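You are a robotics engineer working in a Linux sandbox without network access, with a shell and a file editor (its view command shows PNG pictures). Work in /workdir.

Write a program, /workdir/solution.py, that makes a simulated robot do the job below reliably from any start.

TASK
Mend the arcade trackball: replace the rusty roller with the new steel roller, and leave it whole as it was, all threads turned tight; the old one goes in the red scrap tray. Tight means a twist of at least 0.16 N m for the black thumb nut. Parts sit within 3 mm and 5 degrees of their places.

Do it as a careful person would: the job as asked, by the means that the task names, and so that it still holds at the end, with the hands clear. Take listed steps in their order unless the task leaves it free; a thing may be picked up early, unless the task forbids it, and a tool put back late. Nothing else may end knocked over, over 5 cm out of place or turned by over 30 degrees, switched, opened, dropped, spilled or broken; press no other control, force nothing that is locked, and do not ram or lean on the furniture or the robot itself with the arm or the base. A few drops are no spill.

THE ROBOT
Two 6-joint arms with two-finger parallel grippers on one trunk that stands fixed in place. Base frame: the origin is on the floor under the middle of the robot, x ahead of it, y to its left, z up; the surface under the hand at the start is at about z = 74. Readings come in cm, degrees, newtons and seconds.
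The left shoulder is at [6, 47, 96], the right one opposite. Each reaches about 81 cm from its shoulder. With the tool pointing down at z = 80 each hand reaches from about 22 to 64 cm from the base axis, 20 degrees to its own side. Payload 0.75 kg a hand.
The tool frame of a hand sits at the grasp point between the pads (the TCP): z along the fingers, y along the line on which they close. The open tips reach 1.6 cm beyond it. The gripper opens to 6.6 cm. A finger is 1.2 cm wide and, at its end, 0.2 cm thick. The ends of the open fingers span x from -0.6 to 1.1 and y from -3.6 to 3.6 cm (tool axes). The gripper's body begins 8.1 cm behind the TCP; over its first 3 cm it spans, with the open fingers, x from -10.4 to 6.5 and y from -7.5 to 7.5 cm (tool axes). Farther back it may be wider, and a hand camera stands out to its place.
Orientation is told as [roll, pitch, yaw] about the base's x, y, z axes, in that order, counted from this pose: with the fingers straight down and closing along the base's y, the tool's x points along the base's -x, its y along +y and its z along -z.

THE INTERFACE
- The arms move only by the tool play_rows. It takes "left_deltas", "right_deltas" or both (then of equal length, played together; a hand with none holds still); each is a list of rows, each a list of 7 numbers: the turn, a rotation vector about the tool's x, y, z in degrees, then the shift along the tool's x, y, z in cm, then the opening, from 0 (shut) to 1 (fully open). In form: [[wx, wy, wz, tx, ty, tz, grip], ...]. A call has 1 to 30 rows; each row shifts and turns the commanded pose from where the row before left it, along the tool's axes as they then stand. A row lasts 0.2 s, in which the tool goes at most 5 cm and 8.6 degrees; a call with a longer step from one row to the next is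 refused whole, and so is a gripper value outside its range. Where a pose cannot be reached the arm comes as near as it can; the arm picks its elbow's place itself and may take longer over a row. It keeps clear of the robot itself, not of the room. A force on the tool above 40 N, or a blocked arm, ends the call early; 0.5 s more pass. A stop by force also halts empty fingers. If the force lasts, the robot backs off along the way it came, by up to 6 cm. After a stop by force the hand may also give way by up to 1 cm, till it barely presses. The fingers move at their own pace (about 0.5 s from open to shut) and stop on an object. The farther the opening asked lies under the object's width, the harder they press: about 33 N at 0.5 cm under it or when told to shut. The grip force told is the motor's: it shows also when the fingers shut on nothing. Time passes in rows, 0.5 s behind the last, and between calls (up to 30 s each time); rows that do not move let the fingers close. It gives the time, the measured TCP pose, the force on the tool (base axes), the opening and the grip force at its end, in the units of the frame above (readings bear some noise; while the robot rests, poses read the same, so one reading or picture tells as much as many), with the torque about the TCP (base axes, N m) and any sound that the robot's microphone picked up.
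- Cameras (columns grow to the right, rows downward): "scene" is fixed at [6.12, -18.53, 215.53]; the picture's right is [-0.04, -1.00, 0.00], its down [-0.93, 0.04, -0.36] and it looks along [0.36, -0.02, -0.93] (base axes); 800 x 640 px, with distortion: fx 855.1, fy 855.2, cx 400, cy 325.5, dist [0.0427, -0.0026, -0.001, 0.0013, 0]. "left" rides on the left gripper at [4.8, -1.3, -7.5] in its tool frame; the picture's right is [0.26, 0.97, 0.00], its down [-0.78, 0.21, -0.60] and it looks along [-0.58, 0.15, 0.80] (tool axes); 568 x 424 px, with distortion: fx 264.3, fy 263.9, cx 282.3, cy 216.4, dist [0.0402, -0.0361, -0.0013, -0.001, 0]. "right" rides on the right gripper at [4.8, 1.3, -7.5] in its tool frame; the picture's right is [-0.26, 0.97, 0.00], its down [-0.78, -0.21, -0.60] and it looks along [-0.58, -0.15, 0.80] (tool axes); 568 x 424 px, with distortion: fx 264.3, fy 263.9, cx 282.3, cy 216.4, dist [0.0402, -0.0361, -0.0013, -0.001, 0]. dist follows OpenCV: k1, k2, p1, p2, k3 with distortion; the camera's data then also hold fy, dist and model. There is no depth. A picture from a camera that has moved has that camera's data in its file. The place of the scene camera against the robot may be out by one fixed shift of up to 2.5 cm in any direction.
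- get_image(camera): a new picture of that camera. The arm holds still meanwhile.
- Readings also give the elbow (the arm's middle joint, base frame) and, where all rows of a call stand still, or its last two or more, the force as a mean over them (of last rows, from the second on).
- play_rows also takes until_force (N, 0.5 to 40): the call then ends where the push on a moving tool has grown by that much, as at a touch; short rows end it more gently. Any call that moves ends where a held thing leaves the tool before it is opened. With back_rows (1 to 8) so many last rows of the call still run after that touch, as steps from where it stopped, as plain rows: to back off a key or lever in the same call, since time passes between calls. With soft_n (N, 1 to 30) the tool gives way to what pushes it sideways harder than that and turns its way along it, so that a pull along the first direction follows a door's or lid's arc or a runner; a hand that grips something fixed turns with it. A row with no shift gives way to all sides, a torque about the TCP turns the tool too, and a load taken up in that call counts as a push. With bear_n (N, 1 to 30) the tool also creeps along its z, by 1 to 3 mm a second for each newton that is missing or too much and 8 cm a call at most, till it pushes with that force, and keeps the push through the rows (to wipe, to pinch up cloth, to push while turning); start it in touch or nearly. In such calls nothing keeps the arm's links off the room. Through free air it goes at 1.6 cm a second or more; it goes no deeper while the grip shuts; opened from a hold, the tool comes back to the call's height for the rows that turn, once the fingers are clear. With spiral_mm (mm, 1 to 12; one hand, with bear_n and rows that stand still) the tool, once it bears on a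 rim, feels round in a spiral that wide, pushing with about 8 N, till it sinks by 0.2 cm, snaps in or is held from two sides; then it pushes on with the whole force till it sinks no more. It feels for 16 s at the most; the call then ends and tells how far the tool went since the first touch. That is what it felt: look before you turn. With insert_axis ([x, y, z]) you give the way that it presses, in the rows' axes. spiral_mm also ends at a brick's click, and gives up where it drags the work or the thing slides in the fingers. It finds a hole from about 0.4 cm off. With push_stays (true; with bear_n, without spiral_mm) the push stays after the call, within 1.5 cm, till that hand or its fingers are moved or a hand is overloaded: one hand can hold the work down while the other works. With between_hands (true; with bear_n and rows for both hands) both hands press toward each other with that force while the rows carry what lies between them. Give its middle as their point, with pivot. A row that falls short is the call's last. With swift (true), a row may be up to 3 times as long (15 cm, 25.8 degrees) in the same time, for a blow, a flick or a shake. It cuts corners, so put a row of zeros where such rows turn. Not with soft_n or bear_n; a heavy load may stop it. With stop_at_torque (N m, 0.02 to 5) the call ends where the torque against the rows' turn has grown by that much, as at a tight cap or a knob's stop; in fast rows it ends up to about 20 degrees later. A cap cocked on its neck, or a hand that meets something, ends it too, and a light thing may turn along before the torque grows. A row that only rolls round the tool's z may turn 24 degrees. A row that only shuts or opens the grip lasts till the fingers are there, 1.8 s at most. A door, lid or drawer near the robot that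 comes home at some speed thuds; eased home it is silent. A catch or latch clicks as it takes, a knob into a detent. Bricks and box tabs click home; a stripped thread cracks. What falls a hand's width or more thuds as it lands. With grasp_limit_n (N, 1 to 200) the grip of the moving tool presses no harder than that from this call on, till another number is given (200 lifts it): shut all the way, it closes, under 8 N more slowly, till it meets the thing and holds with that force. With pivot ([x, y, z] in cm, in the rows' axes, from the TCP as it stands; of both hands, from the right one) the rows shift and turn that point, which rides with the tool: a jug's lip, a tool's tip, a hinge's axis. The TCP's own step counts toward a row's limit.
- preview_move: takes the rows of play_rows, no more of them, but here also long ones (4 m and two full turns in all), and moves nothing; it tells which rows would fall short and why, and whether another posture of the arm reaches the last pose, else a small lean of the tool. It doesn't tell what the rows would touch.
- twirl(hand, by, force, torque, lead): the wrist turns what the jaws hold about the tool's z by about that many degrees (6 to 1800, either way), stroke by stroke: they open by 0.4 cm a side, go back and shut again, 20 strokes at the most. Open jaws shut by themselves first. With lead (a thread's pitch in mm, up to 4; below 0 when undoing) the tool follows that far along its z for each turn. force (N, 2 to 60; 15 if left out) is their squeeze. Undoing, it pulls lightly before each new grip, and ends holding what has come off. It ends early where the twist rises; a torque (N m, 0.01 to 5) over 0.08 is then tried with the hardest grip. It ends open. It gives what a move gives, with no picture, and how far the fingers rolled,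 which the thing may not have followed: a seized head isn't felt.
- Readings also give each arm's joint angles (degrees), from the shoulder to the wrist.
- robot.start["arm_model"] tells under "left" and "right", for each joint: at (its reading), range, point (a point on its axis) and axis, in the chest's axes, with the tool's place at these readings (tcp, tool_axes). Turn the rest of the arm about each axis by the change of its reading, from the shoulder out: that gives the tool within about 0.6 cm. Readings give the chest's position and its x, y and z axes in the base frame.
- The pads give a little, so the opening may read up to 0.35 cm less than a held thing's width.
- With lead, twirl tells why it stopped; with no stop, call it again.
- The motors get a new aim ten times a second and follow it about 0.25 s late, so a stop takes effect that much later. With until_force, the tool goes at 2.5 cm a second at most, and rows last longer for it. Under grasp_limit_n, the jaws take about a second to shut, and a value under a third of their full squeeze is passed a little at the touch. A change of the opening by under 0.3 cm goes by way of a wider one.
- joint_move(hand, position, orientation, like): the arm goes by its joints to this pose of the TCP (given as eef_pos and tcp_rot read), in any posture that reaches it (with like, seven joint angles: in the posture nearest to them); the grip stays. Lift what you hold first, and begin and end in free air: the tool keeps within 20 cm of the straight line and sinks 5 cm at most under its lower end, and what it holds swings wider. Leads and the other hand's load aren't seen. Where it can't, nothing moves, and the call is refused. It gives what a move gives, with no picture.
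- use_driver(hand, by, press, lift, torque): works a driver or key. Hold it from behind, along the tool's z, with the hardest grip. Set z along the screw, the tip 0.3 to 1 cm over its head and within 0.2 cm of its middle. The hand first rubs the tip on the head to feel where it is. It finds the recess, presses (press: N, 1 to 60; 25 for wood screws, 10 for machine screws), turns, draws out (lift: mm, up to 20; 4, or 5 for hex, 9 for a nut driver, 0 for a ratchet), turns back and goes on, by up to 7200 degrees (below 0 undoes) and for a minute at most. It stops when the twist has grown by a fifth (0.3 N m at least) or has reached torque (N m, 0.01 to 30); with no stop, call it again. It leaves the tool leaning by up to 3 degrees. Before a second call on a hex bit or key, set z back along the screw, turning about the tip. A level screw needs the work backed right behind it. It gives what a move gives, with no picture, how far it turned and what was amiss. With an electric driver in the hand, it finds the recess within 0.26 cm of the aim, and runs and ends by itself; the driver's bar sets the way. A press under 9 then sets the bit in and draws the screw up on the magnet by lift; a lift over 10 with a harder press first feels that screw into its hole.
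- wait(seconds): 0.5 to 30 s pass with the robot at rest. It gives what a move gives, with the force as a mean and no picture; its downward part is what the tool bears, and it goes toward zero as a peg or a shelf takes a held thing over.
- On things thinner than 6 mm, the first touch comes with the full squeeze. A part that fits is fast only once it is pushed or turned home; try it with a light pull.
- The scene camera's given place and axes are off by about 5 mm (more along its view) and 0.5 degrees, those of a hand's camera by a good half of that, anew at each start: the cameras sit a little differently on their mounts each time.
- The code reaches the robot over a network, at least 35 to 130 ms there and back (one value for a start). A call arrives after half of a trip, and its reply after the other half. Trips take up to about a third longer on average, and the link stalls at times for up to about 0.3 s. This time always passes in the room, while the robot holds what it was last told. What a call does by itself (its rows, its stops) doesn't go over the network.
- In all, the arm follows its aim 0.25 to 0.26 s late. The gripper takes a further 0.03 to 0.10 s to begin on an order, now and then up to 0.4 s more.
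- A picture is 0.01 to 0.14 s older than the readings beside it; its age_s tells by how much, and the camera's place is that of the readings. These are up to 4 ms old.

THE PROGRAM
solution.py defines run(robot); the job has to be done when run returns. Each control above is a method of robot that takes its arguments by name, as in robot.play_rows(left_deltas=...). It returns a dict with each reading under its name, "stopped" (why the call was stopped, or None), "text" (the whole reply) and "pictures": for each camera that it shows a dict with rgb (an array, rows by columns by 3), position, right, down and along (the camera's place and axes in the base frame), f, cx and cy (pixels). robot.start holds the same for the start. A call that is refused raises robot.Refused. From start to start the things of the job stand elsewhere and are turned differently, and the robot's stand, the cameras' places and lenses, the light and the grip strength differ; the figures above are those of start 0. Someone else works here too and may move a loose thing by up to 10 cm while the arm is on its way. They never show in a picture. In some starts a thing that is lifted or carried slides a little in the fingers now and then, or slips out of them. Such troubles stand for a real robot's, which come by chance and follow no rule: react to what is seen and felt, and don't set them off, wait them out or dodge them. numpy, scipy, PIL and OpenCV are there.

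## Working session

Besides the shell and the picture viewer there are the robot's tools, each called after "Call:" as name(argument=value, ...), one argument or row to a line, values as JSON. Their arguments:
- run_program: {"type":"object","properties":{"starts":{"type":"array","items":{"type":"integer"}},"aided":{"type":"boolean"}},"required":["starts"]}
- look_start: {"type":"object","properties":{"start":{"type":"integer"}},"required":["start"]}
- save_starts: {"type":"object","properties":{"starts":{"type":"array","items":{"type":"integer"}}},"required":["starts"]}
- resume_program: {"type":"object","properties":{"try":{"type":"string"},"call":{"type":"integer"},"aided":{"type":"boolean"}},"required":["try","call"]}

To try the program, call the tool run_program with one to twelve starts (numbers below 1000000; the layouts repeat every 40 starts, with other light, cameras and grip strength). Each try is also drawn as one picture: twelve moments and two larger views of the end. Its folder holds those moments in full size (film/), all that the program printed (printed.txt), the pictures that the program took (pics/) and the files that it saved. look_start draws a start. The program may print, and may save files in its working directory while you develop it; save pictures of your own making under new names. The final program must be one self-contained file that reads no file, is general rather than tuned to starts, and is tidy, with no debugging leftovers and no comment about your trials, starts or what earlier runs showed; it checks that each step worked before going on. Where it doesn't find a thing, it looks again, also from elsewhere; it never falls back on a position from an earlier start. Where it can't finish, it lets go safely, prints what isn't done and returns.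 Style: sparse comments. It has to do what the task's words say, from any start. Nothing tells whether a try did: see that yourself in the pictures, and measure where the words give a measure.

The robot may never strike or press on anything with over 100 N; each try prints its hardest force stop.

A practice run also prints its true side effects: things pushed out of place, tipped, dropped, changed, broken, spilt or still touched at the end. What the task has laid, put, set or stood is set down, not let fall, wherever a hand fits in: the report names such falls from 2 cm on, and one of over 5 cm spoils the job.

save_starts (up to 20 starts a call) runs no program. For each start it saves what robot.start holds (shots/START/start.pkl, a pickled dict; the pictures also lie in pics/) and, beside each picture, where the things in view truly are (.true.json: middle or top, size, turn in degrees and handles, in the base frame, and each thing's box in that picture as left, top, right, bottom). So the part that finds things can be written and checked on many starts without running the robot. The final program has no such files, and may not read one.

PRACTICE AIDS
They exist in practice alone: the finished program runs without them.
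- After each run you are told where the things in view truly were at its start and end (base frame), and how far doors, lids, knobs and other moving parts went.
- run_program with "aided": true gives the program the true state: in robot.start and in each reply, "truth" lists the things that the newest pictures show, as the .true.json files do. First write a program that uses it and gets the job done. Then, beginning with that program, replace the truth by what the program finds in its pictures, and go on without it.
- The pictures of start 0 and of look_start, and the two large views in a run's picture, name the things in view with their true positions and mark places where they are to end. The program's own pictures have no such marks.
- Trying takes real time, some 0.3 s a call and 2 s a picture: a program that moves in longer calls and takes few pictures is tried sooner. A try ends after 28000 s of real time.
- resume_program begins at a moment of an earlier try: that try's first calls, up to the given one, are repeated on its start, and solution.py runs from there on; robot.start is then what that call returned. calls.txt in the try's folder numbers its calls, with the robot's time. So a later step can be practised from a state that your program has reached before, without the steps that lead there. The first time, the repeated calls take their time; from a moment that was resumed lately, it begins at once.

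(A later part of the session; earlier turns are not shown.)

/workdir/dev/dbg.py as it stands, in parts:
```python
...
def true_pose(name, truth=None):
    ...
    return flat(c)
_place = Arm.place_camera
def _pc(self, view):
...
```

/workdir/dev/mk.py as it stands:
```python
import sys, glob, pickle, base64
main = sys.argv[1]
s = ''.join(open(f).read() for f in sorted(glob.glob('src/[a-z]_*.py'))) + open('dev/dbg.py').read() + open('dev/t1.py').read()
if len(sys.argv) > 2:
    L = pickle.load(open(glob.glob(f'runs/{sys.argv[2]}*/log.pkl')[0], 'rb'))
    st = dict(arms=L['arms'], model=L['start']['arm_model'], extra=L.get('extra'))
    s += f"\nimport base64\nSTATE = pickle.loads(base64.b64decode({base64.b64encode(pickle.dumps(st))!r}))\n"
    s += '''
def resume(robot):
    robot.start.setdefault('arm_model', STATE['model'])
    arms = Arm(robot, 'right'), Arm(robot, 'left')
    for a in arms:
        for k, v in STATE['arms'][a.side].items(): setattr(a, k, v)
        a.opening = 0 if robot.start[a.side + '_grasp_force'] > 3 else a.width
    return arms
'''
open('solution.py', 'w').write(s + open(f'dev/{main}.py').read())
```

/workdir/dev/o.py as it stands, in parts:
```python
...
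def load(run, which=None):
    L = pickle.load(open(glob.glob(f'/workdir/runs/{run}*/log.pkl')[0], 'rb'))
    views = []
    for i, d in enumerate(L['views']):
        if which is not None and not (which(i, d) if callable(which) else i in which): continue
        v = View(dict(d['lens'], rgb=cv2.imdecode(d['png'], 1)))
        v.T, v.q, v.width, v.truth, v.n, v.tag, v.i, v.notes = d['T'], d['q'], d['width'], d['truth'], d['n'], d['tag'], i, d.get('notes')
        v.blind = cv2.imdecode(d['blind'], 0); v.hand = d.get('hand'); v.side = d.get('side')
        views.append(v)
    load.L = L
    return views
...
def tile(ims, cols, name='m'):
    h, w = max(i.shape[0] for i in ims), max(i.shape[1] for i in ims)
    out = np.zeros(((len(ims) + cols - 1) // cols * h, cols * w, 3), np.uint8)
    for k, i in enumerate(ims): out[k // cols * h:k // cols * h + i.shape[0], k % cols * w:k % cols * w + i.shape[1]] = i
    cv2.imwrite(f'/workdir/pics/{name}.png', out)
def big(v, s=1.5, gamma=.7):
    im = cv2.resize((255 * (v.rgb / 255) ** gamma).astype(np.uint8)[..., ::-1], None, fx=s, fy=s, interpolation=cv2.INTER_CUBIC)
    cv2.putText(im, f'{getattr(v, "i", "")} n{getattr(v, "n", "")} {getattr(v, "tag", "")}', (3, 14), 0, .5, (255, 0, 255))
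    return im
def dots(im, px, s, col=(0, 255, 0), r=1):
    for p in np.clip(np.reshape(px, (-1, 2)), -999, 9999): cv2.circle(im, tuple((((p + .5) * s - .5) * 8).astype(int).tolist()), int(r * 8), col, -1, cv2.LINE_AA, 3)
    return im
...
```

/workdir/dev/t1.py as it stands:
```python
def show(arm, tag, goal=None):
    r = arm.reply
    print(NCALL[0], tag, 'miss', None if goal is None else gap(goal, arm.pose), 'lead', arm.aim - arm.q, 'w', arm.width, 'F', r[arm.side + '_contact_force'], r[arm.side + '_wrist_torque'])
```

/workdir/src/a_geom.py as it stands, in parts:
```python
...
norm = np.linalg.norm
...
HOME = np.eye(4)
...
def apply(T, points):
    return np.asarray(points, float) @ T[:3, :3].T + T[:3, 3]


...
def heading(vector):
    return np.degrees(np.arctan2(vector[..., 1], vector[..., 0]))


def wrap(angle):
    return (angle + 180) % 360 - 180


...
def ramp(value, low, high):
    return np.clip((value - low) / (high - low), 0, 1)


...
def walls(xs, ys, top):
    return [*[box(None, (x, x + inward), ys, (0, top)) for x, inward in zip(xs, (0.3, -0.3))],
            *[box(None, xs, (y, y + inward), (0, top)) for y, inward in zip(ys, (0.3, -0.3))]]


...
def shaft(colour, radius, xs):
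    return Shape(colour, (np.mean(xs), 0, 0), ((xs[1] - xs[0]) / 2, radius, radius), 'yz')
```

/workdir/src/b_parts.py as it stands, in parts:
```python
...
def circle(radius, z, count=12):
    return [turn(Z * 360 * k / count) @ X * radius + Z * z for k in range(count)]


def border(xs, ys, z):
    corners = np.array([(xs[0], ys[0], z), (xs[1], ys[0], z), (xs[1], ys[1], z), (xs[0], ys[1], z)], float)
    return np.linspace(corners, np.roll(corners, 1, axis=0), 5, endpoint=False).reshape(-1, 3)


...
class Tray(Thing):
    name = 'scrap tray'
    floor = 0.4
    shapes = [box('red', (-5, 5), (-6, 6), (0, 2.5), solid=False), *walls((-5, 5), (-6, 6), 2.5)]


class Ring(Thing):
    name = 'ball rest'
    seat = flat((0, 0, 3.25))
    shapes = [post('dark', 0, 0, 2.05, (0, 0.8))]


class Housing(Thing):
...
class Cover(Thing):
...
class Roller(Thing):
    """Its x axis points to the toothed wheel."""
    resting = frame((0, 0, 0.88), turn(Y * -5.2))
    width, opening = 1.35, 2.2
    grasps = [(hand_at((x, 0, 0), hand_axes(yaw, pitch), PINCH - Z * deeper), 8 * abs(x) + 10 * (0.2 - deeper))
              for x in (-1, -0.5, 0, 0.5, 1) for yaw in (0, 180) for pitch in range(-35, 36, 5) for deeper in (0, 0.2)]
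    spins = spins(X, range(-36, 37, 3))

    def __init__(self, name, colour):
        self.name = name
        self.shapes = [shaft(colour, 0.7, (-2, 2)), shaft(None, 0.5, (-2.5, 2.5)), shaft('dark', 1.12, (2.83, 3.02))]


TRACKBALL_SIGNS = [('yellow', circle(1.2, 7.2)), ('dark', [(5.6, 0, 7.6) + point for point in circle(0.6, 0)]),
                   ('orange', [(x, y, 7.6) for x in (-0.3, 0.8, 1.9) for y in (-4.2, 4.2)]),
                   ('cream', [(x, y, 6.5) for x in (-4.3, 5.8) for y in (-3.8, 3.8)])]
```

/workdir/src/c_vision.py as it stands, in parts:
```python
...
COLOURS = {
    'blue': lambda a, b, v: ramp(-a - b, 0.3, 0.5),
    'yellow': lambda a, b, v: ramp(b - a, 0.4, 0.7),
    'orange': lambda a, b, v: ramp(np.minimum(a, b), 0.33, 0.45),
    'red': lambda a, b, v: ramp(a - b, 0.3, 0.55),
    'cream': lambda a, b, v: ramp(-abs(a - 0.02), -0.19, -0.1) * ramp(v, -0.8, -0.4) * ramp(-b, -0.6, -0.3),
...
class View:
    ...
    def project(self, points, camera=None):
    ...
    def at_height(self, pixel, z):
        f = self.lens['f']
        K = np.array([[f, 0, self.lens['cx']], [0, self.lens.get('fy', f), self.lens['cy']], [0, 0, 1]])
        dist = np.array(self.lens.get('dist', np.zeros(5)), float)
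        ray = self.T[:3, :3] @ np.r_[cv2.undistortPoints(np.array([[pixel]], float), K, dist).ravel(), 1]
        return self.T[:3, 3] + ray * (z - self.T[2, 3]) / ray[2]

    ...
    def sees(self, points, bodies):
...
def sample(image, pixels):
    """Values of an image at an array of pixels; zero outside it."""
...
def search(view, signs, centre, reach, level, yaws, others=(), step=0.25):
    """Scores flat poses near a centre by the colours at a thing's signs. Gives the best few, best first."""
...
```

Call:
run_program(
  starts=[0,8,9,10,18,22,36,37],
  aided=true,
)

```text
start 0: the program ran to its end; ended at 153 s after 88 calls; force stops 0; side effects: tb roller new is still touched; picture: runs/027_start0/film.png
truly, at the start (base frame, cm): new steel roller middle [52.2, -38.3, 75.7], turned -55.0 degrees; large yellow ball middle [51.0, -14.0, 79.6], turned -90.0 degrees; cream trackball cover middle [51.9, -14.0, 80.7], turned -90.0 degrees; black thumb nut middle [56.6, -14.0, 82.0], turned -90.0 degrees; red scrap tray top [52.5, 17.0, 75.2], turned -90.0 degrees; red scrap tray middle [52.5, 17.0, 76.0], turned -90.0 degrees; arcade trackball housing middle [51.9, -14.0, 78.3], turned -90.0 degrees; blue work board middle [58.5, -14.0, 75.4], turned -90.0 degrees
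truly, at the end (base frame, cm): new steel roller middle [26.2, -40.6, 101.7], turned -1.0 degrees; large yellow ball middle [51.0, -14.0, 79.6], turned -90.0 degrees; cream trackball cover middle [51.9, -14.0, 80.7], turned -90.0 degrees; black thumb nut middle [56.6, -14.0, 82.0], turned -90.0 degrees; red scrap tray top [52.5, 17.0, 75.2], turned -90.0 degrees; red trackball ball middle [50.3, 36.7, 76.4], turned 26.0 degrees; small white dish middle [50.3, 36.7, 75.0], turned 26.0 degrees; red scrap tray middle [52.5, 17.0, 76.0], turned -90.0 degrees
scene 0.82254225 0.7676767676767676 [ -0.    -0.    -0.41  52.41 -11.81  74.8 ] 0.7761194029850746 [ 0.   -0.    0.14  7.71  0.42  0.  ]
right 0.8527383367139959 [-0.04  0.02 -0.19  0.16  1.37 -0.29 -0.14 -0.1  -0.41  1.76  2.11 -0.13  0.06 -0.09 -0.   -0.06  0.01 -0.02] [ 0.   -0.   -0.03  7.51 -0.01  0.  ]
left 0.8696105702364395 [-0.42  0.2   0.37  1.94  1.73 -4.25 -0.09 -0.24 -0.31  2.46  2.5   0.54 -0.02 -0.15  0.03 -0.04 -0.01  0.01] [ 0.   -0.   -0.03  7.54  0.    0.  ]
[np.float64(1.8471760563229778), np.float64(inf)]
(array([-0.16, -0.11,  0.  ]), np.float64(-65.85504225292667)) [  -0.   -175.     -0.      0.39    0.      1.02]
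80 at miss [ 1.04  1.67 -0.26 -0.12 -0.21 -0.15] lead [-1.55  1.34  1.47 -1.42  0.19 -0.13] w 1.97 F [10.9, 10.9, 11.7] [-0.28, 0.1, 0.04]
1.28
new roller [51.8, -38.7, 77.2] y-53.0 t43

start 8: the program ran to its end; ended at 154 s after 88 calls; force stops 0; side effects: tb roller new is still touched; picture: runs/027_start8/film.png
truly, at the start (base frame, cm): new steel roller middle [55.1, -28.0, 76.1], turned 82.0 degrees; steel roller middle [47.8, -11.5, 77.1], turned 0.0 degrees; large yellow ball middle [46.0, -14.0, 79.6], turned -90.0 degrees; cream trackball cover middle [46.8, -14.0, 80.7], turned -90.0 degrees; black thumb nut middle [51.6, -14.0, 82.0], turned -90.0 degrees; red scrap tray top [47.5, 17.0, 75.2], turned -90.0 degrees; red scrap tray middle [47.5, 17.0, 76.0], turned -90.0 degrees; arcade trackball housing middle [46.9, -14.0, 78.3], turned -90.0 degrees; blue work board middle [53.5, -14.0, 75.4], turned -90.0 degrees; red trackball ball middle [48.0, 38.0, 76.4], turned -25.0 degrees; small white dish middle [48.0, 38.0, 75.0], turned -25.0 degrees
truly, at the end (base frame, cm): new steel roller middle [26.4, -40.1, 102.8], turned 0.0 degrees; large yellow ball middle [46.0, -14.0, 79.6], turned -90.0 degrees; cream trackball cover middle [46.8, -14.0, 80.7], turned -90.0 degrees; black thumb nut middle [51.6, -14.0, 82.0], turned -90.0 degrees; red scrap tray top [47.5, 17.0, 75.2], turned -90.0 degrees; red trackball ball middle [48.0, 38.0, 76.4], turned -25.0 degrees; small white dish middle [48.0, 38.0, 75.0], turned -25.0 degrees; red scrap tray middle [47.5, 17.0, 76.0], turned -90.0 degrees; arcade trackball housing middle [46.9, -14.0, 78.3], turned -90.0 degrees
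scene 0.9250669 0.7961165048543689 [  0.    -0.    -0.02  46.7  -11.46  74.8 ] 1.0 [-0.    0.    0.01  7.79  0.19 -0.  ]
right 0.8515594157125937 [ 0.13 -0.18 -0.07 -0.59  1.33  0.84 -0.03  0.17 -0.02  0.98  2.6  -0.04 -0.01 -0.12  0.01 -0.05  0.01  0.06] [-0.    0.   -0.02  7.52 -0.03 -0.  ]
left 0.9034871433603382 [ 0.14  0.41  0.01 -2.34 -3.71 -4.47  0.26 -0.29 -0.75 -1.1   2.15  0.23  0.05  0.04  0.03 -0.06 -0.    0.06] [-0.    0.    0.1   7.59 -0.02 -0.  ]
[np.float64(1.7222492348927205), np.float64(inf)]
(array([ 0.2 , -0.03,  0.  ]), np.float64(60.857969395716395)) [  -0.   -175.     -0.      0.39    0.      1.02]
80 at miss [-0.38  0.13  0.12  0.04  0.05 -0.  ] lead [-0.1   0.57  0.26  0.18 -0.25 -0.07] w 2.23 F [-2.3, 0.4, 2.3] [-0.04, -0.01, 0.01]
1.26
new roller [55.0, -28.1, 78.7] y82.0 t3

start 9: the program ran to its end; ended at 143 s after 83 calls; force stops 0; side effects: tb roller new is still touched; picture: runs/027_start9/film.png
truly, at the start (base frame, cm): new steel roller middle [45.2, 5.9, 75.7], turned -18.0 degrees; large yellow ball middle [46.0, -4.0, 79.6], turned -90.0 degrees; cream trackball cover middle [46.8, -4.0, 80.7], turned -90.0 degrees; black thumb nut middle [51.6, -4.0, 82.0], turned -90.0 degrees; red scrap tray top [47.5, 27.0, 75.2], turned -90.0 degrees; arcade trackball housing middle [46.9, -4.0, 78.3], turned -90.0 degrees; red scrap tray middle [47.5, 27.0, 76.0], turned -90.0 degrees; blue work board middle [53.5, -4.0, 75.4], turned -90.0 degrees; red trackball ball middle [47.6, 45.2, 76.4], turned 19.0 degrees; small white dish middle [47.6, 45.2, 75.0], turned 19.0 degrees
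truly, at the end (base frame, cm): new steel roller middle [26.1, 40.1, 102.3], turned 1.0 degrees; large yellow ball middle [46.0, -4.0, 79.6], turned -90.0 degrees; cream trackball cover middle [46.8, -4.0, 80.7], turned -90.0 degrees; black thumb nut middle [51.6, -4.0, 82.0], turned -90.0 degrees; red scrap tray top [47.5, 27.0, 75.2], turned -90.0 degrees; red trackball ball middle [47.6, 45.2, 76.4], turned 19.0 degrees; small white dish middle [47.6, 45.2, 75.0], turned 19.0 degrees; red scrap tray middle [47.5, 27.0, 76.0], turned -90.0 degrees
scene 0.9214277 0.7549019607843137 [-0.   -0.   -0.7  45.68 -5.51 74.8 ] 0.7129629629629629 [-0.   -0.    0.14  7.81  0.22  0.  ]
right 0.8085820895522388 [ 0.08  0.11 -0.38 -2.63 -1.77  0.14 -0.19 -0.07  0.04 -1.64 -0.9  -0.17 -0.07 -0.18  0.   -0.05  0.01 -0.04] [-0.   -0.   -0.05  7.53  0.06  0.  ]
left 0.8793898545583541 [ 0.41 -0.42  0.21 -1.5  -0.43  0.33  0.02  0.13 -0.88 -0.53 -1.67 -0.26  0.14 -0.19 -0.   -0.06  0.   -0.06] [-0.   -0.   -0.01  7.53 -0.04  0.  ]
[np.float64(110.59645140004865), np.float64(0.9099567299782509)]
(array([-0.06, -0.19,  0.  ]), np.float64(28.366269199137605)) [  -0.   -175.     -0.      0.39    0.      1.02]
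74 at miss [ 0.09  0.49 -0.22  0.05  0.06 -0.03] lead [-0.15  0.28  0.64  0.01 -0.33 -0.42] w 2.22 F [1.0, -1.2, 1.3] [0.02, 0.16, 0.0]
1.27
new roller [45.3, 6.0, 78.5] y-18.0 t5

start 10: the program ran to its end; ended at 163 s after 92 calls; force stops 0; side effects: tb roller new is still touched; picture: runs/027_start10/film.png
truly, at the start (base frame, cm): new steel roller middle [60.3, -19.2, 75.7], turned -131.0 degrees; large yellow ball middle [46.0, -24.0, 79.6], turned -90.0 degrees; cream trackball cover middle [46.8, -24.0, 80.7], turned -90.0 degrees; black thumb nut middle [51.6, -24.0, 82.0], turned -90.0 degrees; red scrap tray top [47.5, 7.0, 75.2], turned -90.0 degrees; red scrap tray middle [47.5, 7.0, 76.0], turned -90.0 degrees; red trackball ball middle [44.5, 26.2, 76.4], turned 17.0 degrees; arcade trackball housing middle [46.9, -24.0, 78.3], turned -90.0 degrees; small white dish middle [44.5, 26.2, 75.0], turned 17.0 degrees; blue work board middle [53.5, -24.0, 75.4], turned -90.0 degrees
truly, at the end (base frame, cm): new steel roller middle [26.5, -39.8, 102.7], turned 0.0 degrees; large yellow ball middle [46.0, -24.0, 79.6], turned -90.0 degrees; cream trackball cover middle [46.8, -24.0, 80.7], turned -90.0 degrees; black thumb nut middle [51.6, -24.0, 82.0], turned -90.0 degrees; red scrap tray top [47.5, 7.0, 75.2], turned -90.0 degrees; red trackball ball middle [44.5, 26.2, 76.4], turned 17.0 degrees; small white dish middle [44.5, 26.2, 75.0], turned 17.0 degrees; arcade trackball housing middle [46.9, -24.0, 78.3], turned -90.0 degrees; blue work board middle [53.5, -24.0, 75.4], turned -90.0 degrees
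scene 0.9523121 0.8775510204081632 [ -0.     0.    -0.02  45.12 -26.78  74.8 ] 0.8349514563106796 [-0.    0.   -0.05  7.71 -0.14  0.  ]
right 0.8377107016856135 [-0.2   0.18 -0.07  0.38  2.22 -2.1  -0.08 -0.19  0.02 -0.13 -2.76  0.16 -0.   -0.2  -0.01 -0.04  0.02 -0.01] [-0.    0.    0.01  7.53  0.01  0.  ]
left 0.8741633199464525 [ 0.88  0.66 -0.99 -4.52 -2.91  1.32  0.09  0.27 -0.77 -3.   -3.33 -0.13 -0.02 -0.22 -0.01 -0.04 -0.01  0.02] [-0.    0.   -0.06  7.54 -0.12  0.  ]
[np.float64(10.238980397097237), np.float64(inf)]
(array([ 1.69, -5.39,  0.  ]), np.float64(-158.34367416756885)) [  -0.   -170.     -0.      0.48    0.      0.98]
83 at miss [-0.23  0.15  0.22  0.06  0.05 -0.05] lead [-0.19 -0.35  1.02  0.23 -1.08 -0.59] w 2.21 F [-1.5, -0.5, 1.7] [-0.04, 0.09, -0.03]
1.29
new roller [60.3, -19.1, 78.3] y-131.0 t5

start 18: the program ran to its end; ended at 143 s after 84 calls; force stops 0; side effects: tb roller new is still touched; picture: runs/027_start18/film.png
truly, at the start (base frame, cm): new steel roller middle [39.1, -23.7, 75.5], turned 177.0 degrees; large yellow ball middle [46.0, -9.0, 79.6], turned -90.0 degrees; cream trackball cover middle [46.8, -9.0, 80.7], turned -90.0 degrees; black thumb nut middle [51.6, -9.0, 82.0], turned -90.0 degrees; red scrap tray top [47.5, 22.0, 75.2], turned -90.0 degrees; red scrap tray middle [47.5, 22.0, 76.0], turned -90.0 degrees; arcade trackball housing middle [46.9, -9.0, 78.3], turned -90.0 degrees; blue work board middle [53.5, -9.0, 75.4], turned -90.0 degrees; red trackball ball middle [43.7, 41.1, 76.4], turned 1.0 degrees; small white dish middle [43.7, 41.1, 75.0], turned 1.0 degrees
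truly, at the end (base frame, cm): new steel roller middle [24.5, -39.7, 102.1], turned 179.0 degrees; large yellow ball middle [46.0, -9.0, 79.6], turned -90.0 degrees; cream trackball cover middle [46.8, -9.0, 80.7], turned -90.0 degrees; black thumb nut middle [51.6, -9.0, 82.0], turned -90.0 degrees; red scrap tray top [47.5, 22.0, 75.2], turned -90.0 degrees; red trackball ball middle [43.7, 41.1, 76.4], turned 1.0 degrees; small white dish middle [43.7, 41.1, 75.0], turned 1.0 degrees; red scrap tray middle [47.5, 22.0, 76.0], turned -90.0 degrees
scene 0.71894383 0.7307692307692307 [-0.   -0.    0.1  45.48 -8.25 74.8 ] 0.7524271844660194 [ 0.   -0.    0.1   7.61  0.36  0.  ]
right 0.8601426307448494 [ 0.41  0.   -0.6  -3.48 -1.39  5.8  -0.22  0.41  0.66 -1.89  1.36 -0.31 -0.12 -0.11  0.04 -0.05  0.01 -0.03] [ 0.   -0.   -0.04  7.53  0.    0.  ]
left 0.8997113997113997 [-0.07 -0.44 -0.11  0.19  3.52 -2.96 -0.01  0.38 -0.05  0.29  0.72 -0.57  0.09 -0.1   0.02 -0.06  0.   -0.04] [ 0.   -0.    0.03  7.54 -0.14  0.  ]
[np.float64(3.114370664048634), np.float64(inf)]
(array([ 0.01,  0.2 , -0.  ]), np.float64(-36.54282656187945)) [-179.83    0.      7.85   -0.19    0.      1.27]
76 at miss [-0.21  0.34 -0.11 -0.02  0.    0.02] lead [ 0.06  0.48 -0.04  0.22 -0.04 -0.3 ] w 2.14 F [-3.3, -2.1, 0.4] [0.01, -0.1, 0.03]
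1.28
new roller [38.8, -23.7, 78.5] y177.0 t6

start 22: the program ran to its end; ended at 158 s after 86 calls; force stops 0; side effects: tb roller new is still touched; picture: runs/027_start22/film.png
truly, at the start (base frame, cm): new steel roller middle [57.8, -9.8, 75.7], turned -94.0 degrees; large yellow ball middle [46.0, -9.0, 79.6], turned -90.0 degrees; cream trackball cover middle [46.8, -9.0, 80.7], turned -90.0 degrees; black thumb nut middle [51.6, -9.0, 82.0], turned -90.0 degrees; red scrap tray top [47.5, 22.0, 75.2], turned -90.0 degrees; arcade trackball housing middle [46.9, -9.0, 78.3], turned -90.0 degrees; red scrap tray middle [47.5, 22.0, 76.0], turned -90.0 degrees; blue work board middle [53.5, -9.0, 75.4], turned -90.0 degrees
truly, at the end (base frame, cm): new steel roller middle [25.4, -40.0, 102.0], turned 0.0 degrees; large yellow ball middle [46.0, -9.0, 79.6], turned -91.0 degrees; cream trackball cover middle [46.9, -9.0, 80.7], turned -90.0 degrees; black thumb nut middle [51.6, -9.0, 82.0], turned -90.0 degrees; red scrap tray top [47.5, 22.0, 75.2], turned -90.0 degrees; red trackball ball middle [46.6, 43.8, 76.4], turned -28.0 degrees; small white dish middle [46.6, 43.8, 75.0], turned -28.0 degrees; red scrap tray middle [47.5, 22.0, 76.0], turned -90.0 degrees
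scene 0.7088313 0.7830188679245284 [  0.    -0.    -0.01  44.56 -10.21  74.8 ] 0.6634615384615384 [-0.    0.   -0.12  7.45 -0.35 -0.  ]
right 0.869765655013446 [-0.13  0.1   0.35  1.43  0.25  0.8  -0.03 -0.34 -0.3  -0.91 -1.56  0.24 -0.01 -0.18  0.01 -0.05  0.01 -0.07] [-0.    0.   -0.04  7.52 -0.03 -0.  ]
left 0.8669399925456579 [ 0.26  0.28 -1.03 -0.4   0.04 -0.77  0.03  0.03  0.05 -1.75 -1.1  -0.22  0.07 -0.06  0.01 -0.06 -0.01  0.06] [-0.    0.   -0.01  7.51  0.03 -0.  ]
[np.float64(39.09024723021483), np.float64(inf)]
(array([19.57, -4.15,  0.  ]), np.float64(-123.57454221728601)) [  -0.   -155.     -0.      1.72    0.      0.82]
77 at miss [ 0.38 -0.01 -0.16 -0.02  0.05 -0.08] lead [ 0.05 -0.53  1.34  0.2  -1.26 -0.34] w 2.18 F [-6.6, -4.0, 1.4] [-0.08, 0.1, 0.03]
1.27
new roller [57.8, -9.7, 78.6] y-94.0 t5

start 36: the program ran to its end; ended at 154 s after 93 calls; force stops 0; side effects: tb roller new is still touched; picture: runs/027_start36/film.png
truly, at the start (base frame, cm): new steel roller middle [57.4, -2.6, 75.7], turned -108.0 degrees; large yellow ball middle [46.0, -9.0, 79.6], turned -90.0 degrees; cream trackball cover middle [46.9, -9.0, 80.7], turned -90.0 degrees; black thumb nut middle [51.6, -9.0, 82.0], turned -90.0 degrees; red scrap tray top [47.5, 22.0, 75.2], turned -90.0 degrees; red scrap tray middle [47.5, 22.0, 76.0], turned -90.0 degrees; arcade trackball housing middle [46.9, -9.0, 78.3], turned -90.0 degrees; blue work board middle [53.5, -9.0, 75.4], turned -90.0 degrees; red trackball ball middle [46.3, 46.4, 76.4], turned -27.0 degrees; small white dish middle [46.3, 46.4, 75.0], turned -27.0 degrees
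truly, at the end (base frame, cm): new steel roller middle [26.1, 39.8, 102.1], turned -180.0 degrees; large yellow ball middle [46.0, -9.0, 79.6], turned -90.0 degrees; cream trackball cover middle [46.9, -9.0, 80.7], turned -90.0 degrees; black thumb nut middle [51.6, -9.0, 82.0], turned -90.0 degrees; red scrap tray top [47.5, 22.0, 75.2], turned -90.0 degrees; red trackball ball middle [46.3, 46.4, 76.4], turned -27.0 degrees; small white dish middle [46.3, 46.4, 75.0], turned -27.0 degrees; red scrap tray middle [47.5, 22.0, 76.0], turned -90.0 degrees
scene 0.74419546 0.87 [-0.   -0.    0.3  44.57 -8.24 74.8 ] 0.8970588235294118 [-0.    0.   -0.13  7.45 -0.13 -0.  ]
right 0.8805132317562149 [ 0.48 -0.16  0.22 -3.41 -1.15 -1.88 -0.25  0.07  0.88 -2.16  1.29 -0.07  0.06  0.01 -0.01 -0.02  0.01 -0.03] [-0.    0.   -0.04  7.52  0.02 -0.  ]
left 0.89636559913638 [ 0.16  0.01 -0.15 -1.92  2.38 -1.07  0.16 -0.29 -0.23 -1.19  0.32 -0.28  0.02 -0.08  0.01 -0.05 -0.02 -0.06] [-0.    0.   -0.04  7.54 -0.   -0.  ]
[np.float64(inf), np.float64(120.73157497815583)]
(array([-28.56, -21.81,   0.  ]), np.float64(111.28564127766447)) [178.46  -0.    23.49  -0.61   0.     1.13]
84 at miss [ 0.44  0.24  0.03 -0.08  0.14 -0.27] lead [-0.25  2.53  1.05 -0.59  0.94 -0.7 ] w 2.05 F [4.4, -4.7, 12.5] [-0.11, -0.04, 0.05]
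1.27
new roller [56.5, -1.6, 75.8] y-108.0 t11

start 37: the program ran to its end; ended at 138 s after 81 calls; force stops 0; side effects: none; picture: runs/027_start37/film.png
truly, at the start (base frame, cm): new steel roller middle [35.1, -0.7, 74.9], turned 6.0 degrees; large yellow ball middle [46.0, -4.0, 79.6], turned -90.0 degrees; cream trackball cover middle [46.8, -4.0, 80.7], turned -90.0 degrees; black thumb nut middle [51.6, -4.0, 82.0], turned -90.0 degrees; red scrap tray top [47.5, 27.0, 75.2], turned -90.0 degrees; arcade trackball housing middle [46.9, -4.0, 78.3], turned -90.0 degrees; blue work board middle [53.5, -4.0, 75.4], turned -90.0 degrees; red scrap tray middle [47.5, 27.0, 76.0], turned -90.0 degrees
truly, at the end (base frame, cm): new steel roller middle [34.2, -1.1, 74.9], turned 8.0 degrees; large yellow ball middle [46.0, -4.0, 79.6], turned -90.0 degrees; cream trackball cover middle [46.8, -4.0, 80.7], turned -90.0 degrees; black thumb nut middle [51.6, -4.0, 82.0], turned -90.0 degrees; red scrap tray top [47.5, 27.0, 75.2], turned -90.0 degrees; arcade trackball housing middle [46.9, -4.0, 78.3], turned -90.0 degrees; blue work board middle [53.5, -4.0, 75.4], turned -90.0 degrees; red scrap tray middle [47.5, 27.0, 76.0], turned -90.0 degrees; red trackball ball middle [48.6, 49.6, 76.4], turned 15.0 degrees; small white dish middle [48.6, 49.6, 75.0], turned 15.0 degrees
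scene 0.73728997 0.7204301075268817 [ 0.   -0.   -0.14 45.83 -1.95 74.8 ] 0.8071065989847716 [-0.   -0.    0.04  7.58  0.24  0.  ]
right 0.8489208633093526 [ 0.15  0.02 -0.61 -0.22 -0.38 -2.63 -0.05  0.19 -0.22 -0.65  1.93 -0.1  -0.25  0.02 -0.02 -0.04 -0.02 -0.01] [-0.   -0.   -0.02  7.54 -0.02  0.  ]
left 0.9180938198064036 [ 0.12  0.15  0.21 -1.25 -3.07 -2.91  0.07  0.   -0.55 -1.38  1.89  0.31  0.07 -0.1   0.02 -0.06  0.01  0.03] [-0.   -0.   -0.07  7.53  0.    0.  ]
[np.float64(1.4887634634677556), np.float64(1.8005585877151946)]
(array([ 0.02, -0.2 ,  0.  ]), np.float64(-51.51853853871779)) [  -0.   -175.     -0.      0.39    0.      1.02]
73 at miss [ 0.12  0.11 -0.11  0.01 -0.08 -0.1 ] lead [ 0.07  0.3   0.98  0.18 -0.97 -0.37] w 2.19 F [1.3, -0.9, 2.0] [-0.11, 0.02, -0.01]
1.29
new roller [35.0, -0.7, 77.6] y6.0 t7
  ! 78 ['stopped in row 8 (right hand): the held thing left the tool; the commanded pose is now the measured one']
```

```bash
cd /workdir
cat >> dev/o.py <<'E'
exec('NAMES =' + open('/workdir/dev/dbg.py').read().split('NAMES =')[1].split('_place =')[0])
def crop(v, p, half=70, s=2.5, px=(), gamma=.8):
    im = big(v, s, gamma)
    for q, col in px: dots(im, q, s, col)
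    c = np.clip(v.project(p), half, np.array(v.rgb.shape[1::-1]) - half)
    x, y = ((c - half) * s).astype(int); im = im[y:y + int(2 * half * s), x:x + int(2 * half * s)].copy()
    cv2.putText(im, f'{getattr(v, "run", "")} {v.i}', (3, 14), 0, .5, (255, 0, 255))
    return im
E
sed -i "s/v.blind = cv2.imdecode(d\['blind'\], 0);/v.run = run; v.blind = cv2.imdecode(d['blind'], 0);/" dev/o.py
cat > /tmp/a.py <<'E'
exec(open('dev/o.py').read())
ims=[]
for r in ('026_start2/','026_start13','026_start20','027_start0','027_start18','027_start37'):
    V=load(r.rstrip('/')+'/../'+r.rstrip('/') if 0 else r.rstrip('/'),lambda i,d:d['tag'] in('new','held')) if r[-1]!='/' else None
    if V is None:
        import os; os.system('ln -sfn 026_start2 runs/026_s2'); V=load('026_s2',lambda i,d:d['tag'] in('new','held'))
    for v in (V[0],V[1],V[2],V[4]):
        ims.append(crop(v,true_pose('new roller',v.truth)[:3,3],100,1.6))
tile(ims,4)
E
python3 /tmp/a.py; rm runs/026_s2; python3 - <<'E'
p='/workdir/dev/o.py'; s=open(p).read()
s=s.replace("glob.glob(f'/workdir/runs/{run}*/log.pkl')[0]","sorted(glob.glob(f'/workdir/runs/{run}*/log.pkl'), key=len)[0]")
open(p,'w').write(s)
p='/workdir/dev/mk.py'; s=open(p).read()
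s=s.replace("glob.glob(f'runs/{sys.argv[2]}*/log.pkl')[0]","sorted(glob.glob(f'runs/{sys.argv[2]}*/log.pkl'), key=len)[0]")
open(p,'w').write(s)
E
```

```text
(no output)
```

View /workdir/pics/m.png

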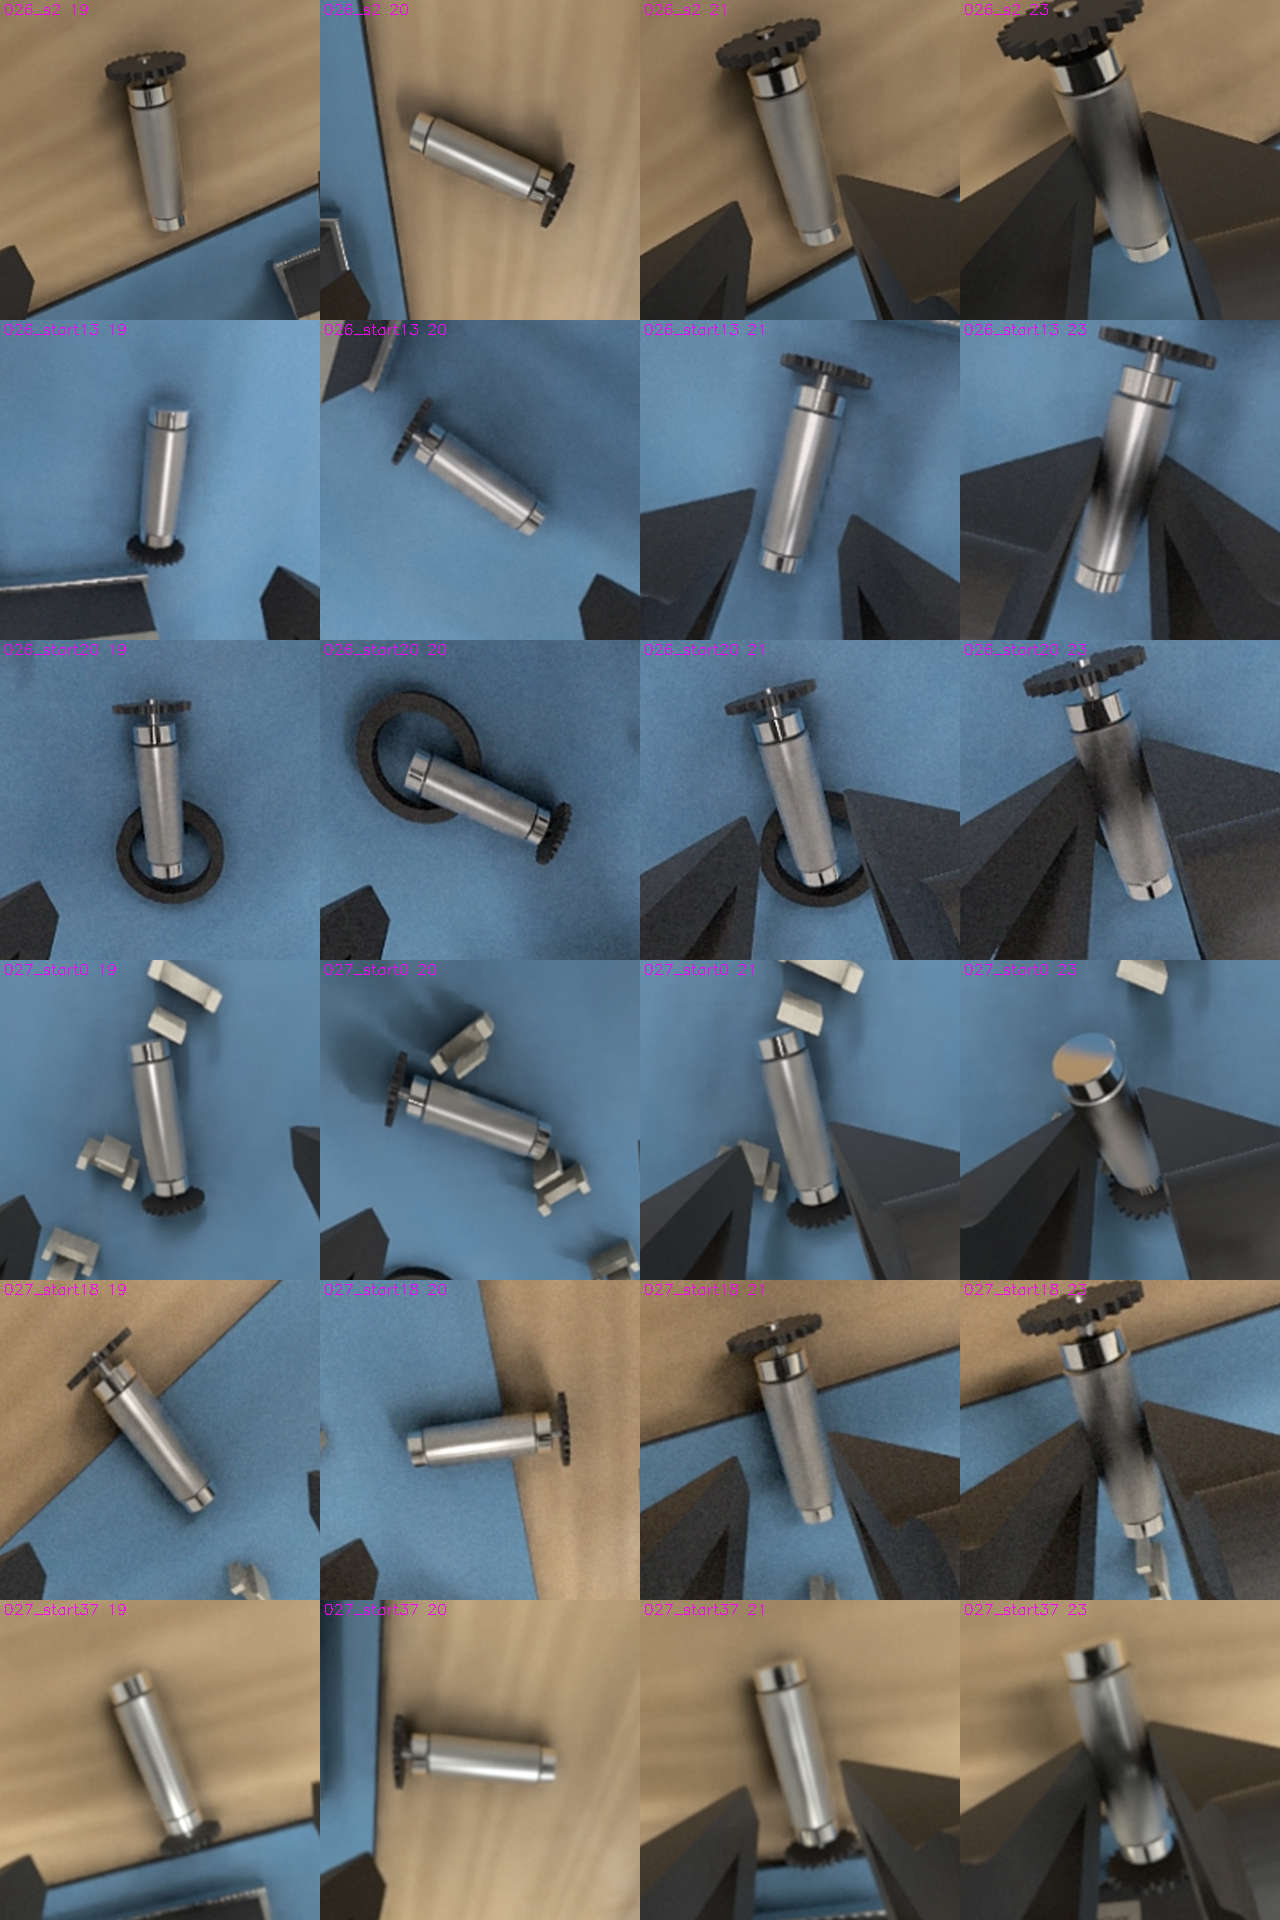

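```bash
cd /workdir && cat > /tmp/a.py <<'E'
exec(open('dev/o.py').read())
import os
R=[os.path.basename(p) for p in sorted(glob.glob('runs/02[67]_*'))]
for r in R:
    V=load(r,(0,7,9,18,19,20))
    out=[]
    for v in V[:1]+V[-2:]:
        T=true_pose('new roller',V[-1].truth)
        px=v.project(apply(T,[(x,y,0.1) for x in np.linspace(-1.7,1.7,9) for y in(-.3,0,.3)]))
        w=np.array([(x,y,-.8) for x in np.arange(-18,-9,.5) for y in np.arange(-30,30,.5)]); w=w[v.sees(w,[])]
        out+= [np.array([np.median(sample(t,px)) for t in v.tones]), np.array([np.median(sample(t,v.project(w))) for t in v.tones]) if len(w)>50 else '-','|']
    print(r[4:],*out)
E
python3 /tmp/a.py
```

```text
start13 [-0.04 -0.05  0.25] [0.13 0.2  0.2 ] | [-0.03 -0.02  0.16] [0.02 0.09 0.56] | [-0.04 -0.04  0.46] - |
start2 [0.   0.03 0.01] [0.13 0.26 0.21] | [-0.02  0.02  0.11] [0.15 0.29 0.18] | [-0.04 -0.    0.32] [0.12 0.24 0.37] |
start20 [-0.03 -0.02  0.01] [0.15 0.26 0.17] | [-0.02 -0.    0.17] - | [-0.03 -0.02  0.1 ] [0.14 0.23 0.29] |
start26 [-0.05 -0.05  0.25] [0.13 0.23 0.2 ] | [-0.03 -0.01 -0.02] [0.16 0.3  0.11] | [-0.04 -0.04  0.2 ] [0.13 0.23 0.32] |
start0 [-0.03 -0.02  0.12] [0.13 0.24 0.22] | [-0.03 -0.    0.06] [0.16 0.29 0.15] | [-0.03 -0.01  0.11] [0.12 0.21 0.3 ] |
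start10 [-0.04 -0.05  0.43] [0.15 0.27 0.15] | [-0.04 -0.03  0.54] - | [-0.03 -0.01  0.19] - |
start18 [-0.04 -0.04  0.19] [0.13 0.23 0.2 ] | [-0.03 -0.02  0.01] [0.16 0.29 0.17] | [-0.04 -0.02  0.29] [0.12 0.23 0.28] |
start22 [-0.06 -0.05  0.22] [0.13 0.25 0.2 ] | [-0.03 -0.01  0.13] - | [-0.03 -0.04  0.37] - |
start36 [-0.06 -0.04  0.35] [0.13 0.24 0.22] | [-0.04 -0.02  0.02] [0.14 0.85 0.28] | [-0.06 -0.05  0.6 ] - |
start37 [-0.01 -0.01  0.35] [0.13 0.24 0.18] | [-0.03 -0.01  0.04] [0.14 0.27 0.12] | [-0.04 -0.02  0.15] [0.12 0.23 0.28] |
start8 [-0.05 -0.05  0.1 ] [0.14 0.24 0.18] | [-0.03 -0.01 -0.06] - | [-0.03 -0.02  0.47] - |
start9 [-0.01 -0.03 -1.  ] [ 0.    0.01 -0.68] | [-0.03 -0.03 -0.02] [0.15 0.28 0.17] | [-0.04 -0.03  0.2 ] [0.11 0.2  0.15] |
```

```bash
cd /workdir && python3 - <<'E'
p='src/c_vision.py'; s=open(p).read()
a=s.index("    'wood':"); b=s.index("    'dark':")
s=s[:a]+"""    'wood': lambda a, b, v: ramp(a + b, 0.17, 0.27) * ramp(-a - b, -0.8, -0.6) * ramp(v, -0.9, -0.6),
    'ground': lambda *tones: COLOURS['blue'](*tones) + COLOURS['wood'](*tones),
    'steel': lambda a, b, v: ramp(a + b, -0.5, -0.25) * ramp(-a - b, -0.27, -0.1) * ramp(v, -0.9, -0.5),
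"""+s[b:]
open(p,'w').write(s)
p='src/b_parts.py'; s=open(p).read()
s=s.replace("""*walls((-5, 5), (-6, 6), 2.5)]
""","""*walls((-5, 5), (-6, 6), 2.5)]
    signs = [('red', border((-4.3, 4.3), (-5.3, 5.3), 2.3)), ('not red', border((-6, 6), (-7, 7), 1.5))]
    yaws = range(-90, 90, 10)
""")
s=s.replace("""2.05, (0, 0.8))]
""","""2.05, (0, 0.8))]
    signs = [('dark', circle(1.78, 0.5)), ('blue', circle(0.7, 0.4)), ('blue', circle(2.9, 0.4))]
""")
s=s.replace("""shaft('dark', 1.12, (2.83, 3.02))]
""","""shaft('dark', 1.12, (2.83, 3.02))]
        self.signs = [(colour, [(x, 0, 1) for x in np.linspace(-1.8, 0, 5)]),
                      (colour, [(x, 0, 1) for x in np.linspace(0, 1.8, 5)]),
                      ('dark', [(2.92, y, 1.2) for y in (-0.85, -0.6, 0.6, 0.85)]),
                      ('ground', [(x, 1.4, 0.8) for x in (-2, -1, 0, 1)]),
                      ('ground', [(x, -1.4, 0.8) for x in (-2, -1, 0, 1)])]
""")
s=s.replace("""    width, opening = 1.35, 2.2
""","""    yaws = range(0, 360, 8)
    width, opening = 1.3, 2.2
""")
open(p,'w').write(s)
E
cat > dev/d1.py <<'E'
exec(open('dev/o.py').read())
import os
R=[os.path.basename(p) for p in sorted(glob.glob('runs/02[67]_*'))]
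def level(g): return np.where((g[...,0]>-7.5)&(g[...,0]<22.5)&(abs(g[...,1])<40),0,-.8)
whole=[(Housing.shapes,HOME),(Cover.shapes,Housing.cover_seat)]
new=Roller('new roller','steel')
for r in R:
    V=load(r,(0,1,7,8,9,16,18,19,20))
    for th in (new,Ring(),Tray())[:int(sys.argv[1])]:
        T=true_pose(th.name,V[-1].truth); out=[]
        t0=time.time()
        for v in V:
            c=(0,0) if v.i==0 else v.at_height((284,150),0)
            F=search(v,th.signs,c,42 if v.i==0 else 25,level,th.yaws,whole)
            good=[s for s,P in F if norm((P-T)[:2,3])<1.5 and (th is not new or abs(wrap(heading(P[:3,0])-heading(T[:3,0])))<20)]; bad=[s for s,P in F if s not in good]
            out.append('%s%.2f/%.2f'%(' ' if v.sees(T[None,:3,3]+Z*.5,whole)[0] else 'x',max(good,default=0),max(bad)))
        print(r[9:].rjust(2),th.name[:4],*out,'%.1f'%(time.time()-t0))
E
python3 dev/d1.py 3
```

```text
13 new   0.96/0.81  0.99/0.74 x0.00/0.91 x0.00/0.83 x0.00/0.73  0.99/0.78  0.93/0.74  1.00/0.79  0.97/0.72 7.4
13 ball  0.92/0.75  0.99/0.72  0.95/0.85  0.92/0.66  0.89/0.80  0.00/0.73  0.00/0.70 x0.00/0.70 x0.00/0.72 4.2
13 scra  1.00/0.77 x0.00/0.54  0.00/0.50 x0.00/0.47 x0.00/0.50 x0.00/0.49  0.72/0.67 x0.00/0.51 x0.00/0.50 4.2
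 2 new   0.97/0.89 x0.00/0.73  0.96/0.72 x0.00/0.90  0.96/0.75 x0.00/0.66 x0.00/0.68  0.99/0.79  0.97/0.73 7.3
 2 ball  0.96/0.75  0.99/0.73  0.97/0.85  0.94/0.69  0.92/0.82  0.00/0.73 x0.00/0.71  0.98/0.73 x0.00/0.78 4.2
 2 scra  1.00/0.78 x0.00/0.54  0.00/0.49 x0.00/0.48 x0.00/0.50 x0.00/0.49  0.74/0.69 x0.00/0.48  0.00/0.49 4.2
20 new   0.88/0.91  0.88/0.71  0.00/0.91  0.94/0.89  0.88/0.73  0.00/0.74 x0.00/0.75  0.00/0.95  0.98/0.81 7.5
20 ball  0.00/0.74  0.00/0.71  0.00/0.82  0.78/0.70  0.00/0.80  0.00/0.74 x0.00/0.71  0.69/0.67  0.84/0.83 4.4
20 scra  0.60/0.59 x0.61/0.61  0.00/0.49 x0.00/0.47 x0.00/0.50 x0.00/0.48  0.70/0.69 x0.00/0.47  0.00/0.48 4.3
26 new   0.94/0.81  0.97/0.70  0.99/0.78  0.98/0.89  0.71/0.73  0.00/0.74 x0.00/0.71  1.00/0.81  1.00/0.79 7.5
26 ball  0.93/0.75  0.99/0.73  0.96/0.86  0.94/0.65  0.94/0.82  0.00/0.70 x0.00/0.72  0.85/0.72  0.92/0.85 4.4
26 scra  1.00/0.78  0.00/0.71  0.00/0.49 x0.00/0.48 x0.00/0.50 x0.00/0.48  0.70/0.68 x0.00/0.48  0.00/0.48 4.4
 0 new   0.95/0.89 x0.00/0.80 x0.00/0.70  0.96/0.89 x0.00/0.68  0.00/0.67 x0.00/0.70  0.97/0.81  0.97/0.80 8.0
 0 ball  0.97/0.78  0.99/0.72  0.97/0.86  0.95/0.67  0.99/0.83  0.00/0.67  0.00/0.69  0.92/0.71  0.90/0.80 4.6
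 0 scra  1.00/0.80  0.00/0.58  0.00/0.49 x0.00/0.48 x0.00/0.50 x0.00/0.48  0.65/0.65 x0.00/0.47 x0.00/0.47 4.6
10 new   0.90/0.85  0.99/0.79  0.98/0.75 x0.00/0.78 x0.00/0.73  0.00/0.82  0.92/0.68  0.97/0.83  0.99/0.80 8.0
10 ball  0.99/0.78 x0.00/0.72  0.96/0.85  0.91/0.63  0.98/0.81 x0.00/0.73 x0.00/0.70 x0.00/0.79 x0.00/0.72 4.7
10 scra  1.00/0.79 x0.00/0.53 x0.00/0.49 x0.00/0.48 x0.00/0.50 x0.00/0.48  0.66/0.60 x0.00/0.48 x0.55/0.55 4.6
18 new   0.87/0.84  0.78/0.68  0.95/0.97 x0.00/0.89  0.95/0.86  0.00/0.67 x0.00/0.73  0.92/0.79  0.92/0.90 7.6
18 ball  0.95/0.75  0.99/0.74  0.96/0.85  0.93/0.69  0.96/0.82  0.00/0.75  0.00/0.70  0.98/0.69 x0.00/0.75 4.3
18 scra  1.00/0.80 x0.00/0.54  0.00/0.49 x0.00/0.48 x0.00/0.50 x0.00/0.49  0.69/0.67 x0.00/0.48  0.00/0.47 4.2
22 new   0.94/0.85  0.67/0.66  0.99/0.81  0.98/0.74 x0.00/0.70  0.99/0.79 x0.00/0.68  0.99/0.81  1.00/0.82 7.2
22 ball  0.95/0.74  0.99/0.72  0.96/0.85  0.93/0.72  0.88/0.81  0.00/0.73  0.00/0.75 x0.00/0.78 x0.00/0.84 4.2
22 scra  1.00/0.78 x0.00/0.54  0.00/0.49 x0.00/0.48 x0.00/0.50 x0.00/0.49  0.72/0.65 x0.00/0.49  0.00/0.69 4.4
36 new   0.98/0.85  0.87/0.73  0.98/0.94 x0.00/0.91 x0.00/0.70  0.98/0.72  0.83/0.69  0.99/0.76  0.96/0.73 7.6
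36 ball  0.95/0.75  0.99/0.72  0.96/0.85  0.93/0.67  0.89/0.82  0.00/0.73 x0.00/0.70  0.78/0.69 x0.00/0.70 4.4
36 scra  1.00/0.78 x0.00/0.55  0.00/0.49 x0.00/0.48 x0.00/0.50 x0.00/0.49  0.75/0.72 x0.00/0.52 x0.00/0.48 4.3
37 new   0.92/0.87 x0.00/0.81 x0.00/0.72 x0.00/0.79  0.80/0.72 x0.00/0.72  0.92/0.76  1.00/0.68  0.99/0.83 7.4
37 ball  0.94/0.75  0.99/0.70  0.96/0.83  0.93/0.69 x0.00/0.79  0.00/0.76 x0.00/0.71 x0.00/0.61 x0.00/0.56 4.3
37 scra  1.00/0.78 x0.00/0.54  0.00/0.49 x0.00/0.48 x0.00/0.50 x0.00/0.48  0.76/0.67 x0.00/0.49 x0.00/0.48 4.2
 8 new   0.98/0.86  0.98/0.91  1.00/0.76  0.99/0.88  0.93/0.81  0.00/0.68  0.00/0.75  0.00/0.98  1.00/0.81 7.6
 8 ball  0.92/0.79  0.92/0.72  0.96/0.86  0.89/0.67  0.92/0.82  0.00/0.67  0.00/0.70  0.92/0.74  0.89/0.83 4.4
 8 scra  1.00/0.78 x0.00/0.54  0.00/0.49 x0.00/0.48 x0.00/0.50 x0.00/0.48  0.67/0.65 x0.00/0.47  0.00/0.48 4.0
 9 new   0.00/0.89  0.94/0.77 x0.00/0.80 x0.00/0.75 x0.00/0.74  0.99/0.83  0.99/0.83  0.99/0.85  0.98/0.85 7.0
 9 ball  0.99/0.79  0.99/0.71  0.96/0.86  0.94/0.69  0.00/0.82  0.00/0.78 x0.00/0.75  0.00/0.78 x0.00/0.84 4.2
 9 scra  0.97/0.81 x0.00/0.55  0.00/0.49 x0.00/0.48 x0.00/0.50 x0.00/0.48  0.73/0.67 x0.00/0.49 x0.00/0.62 4.2
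```

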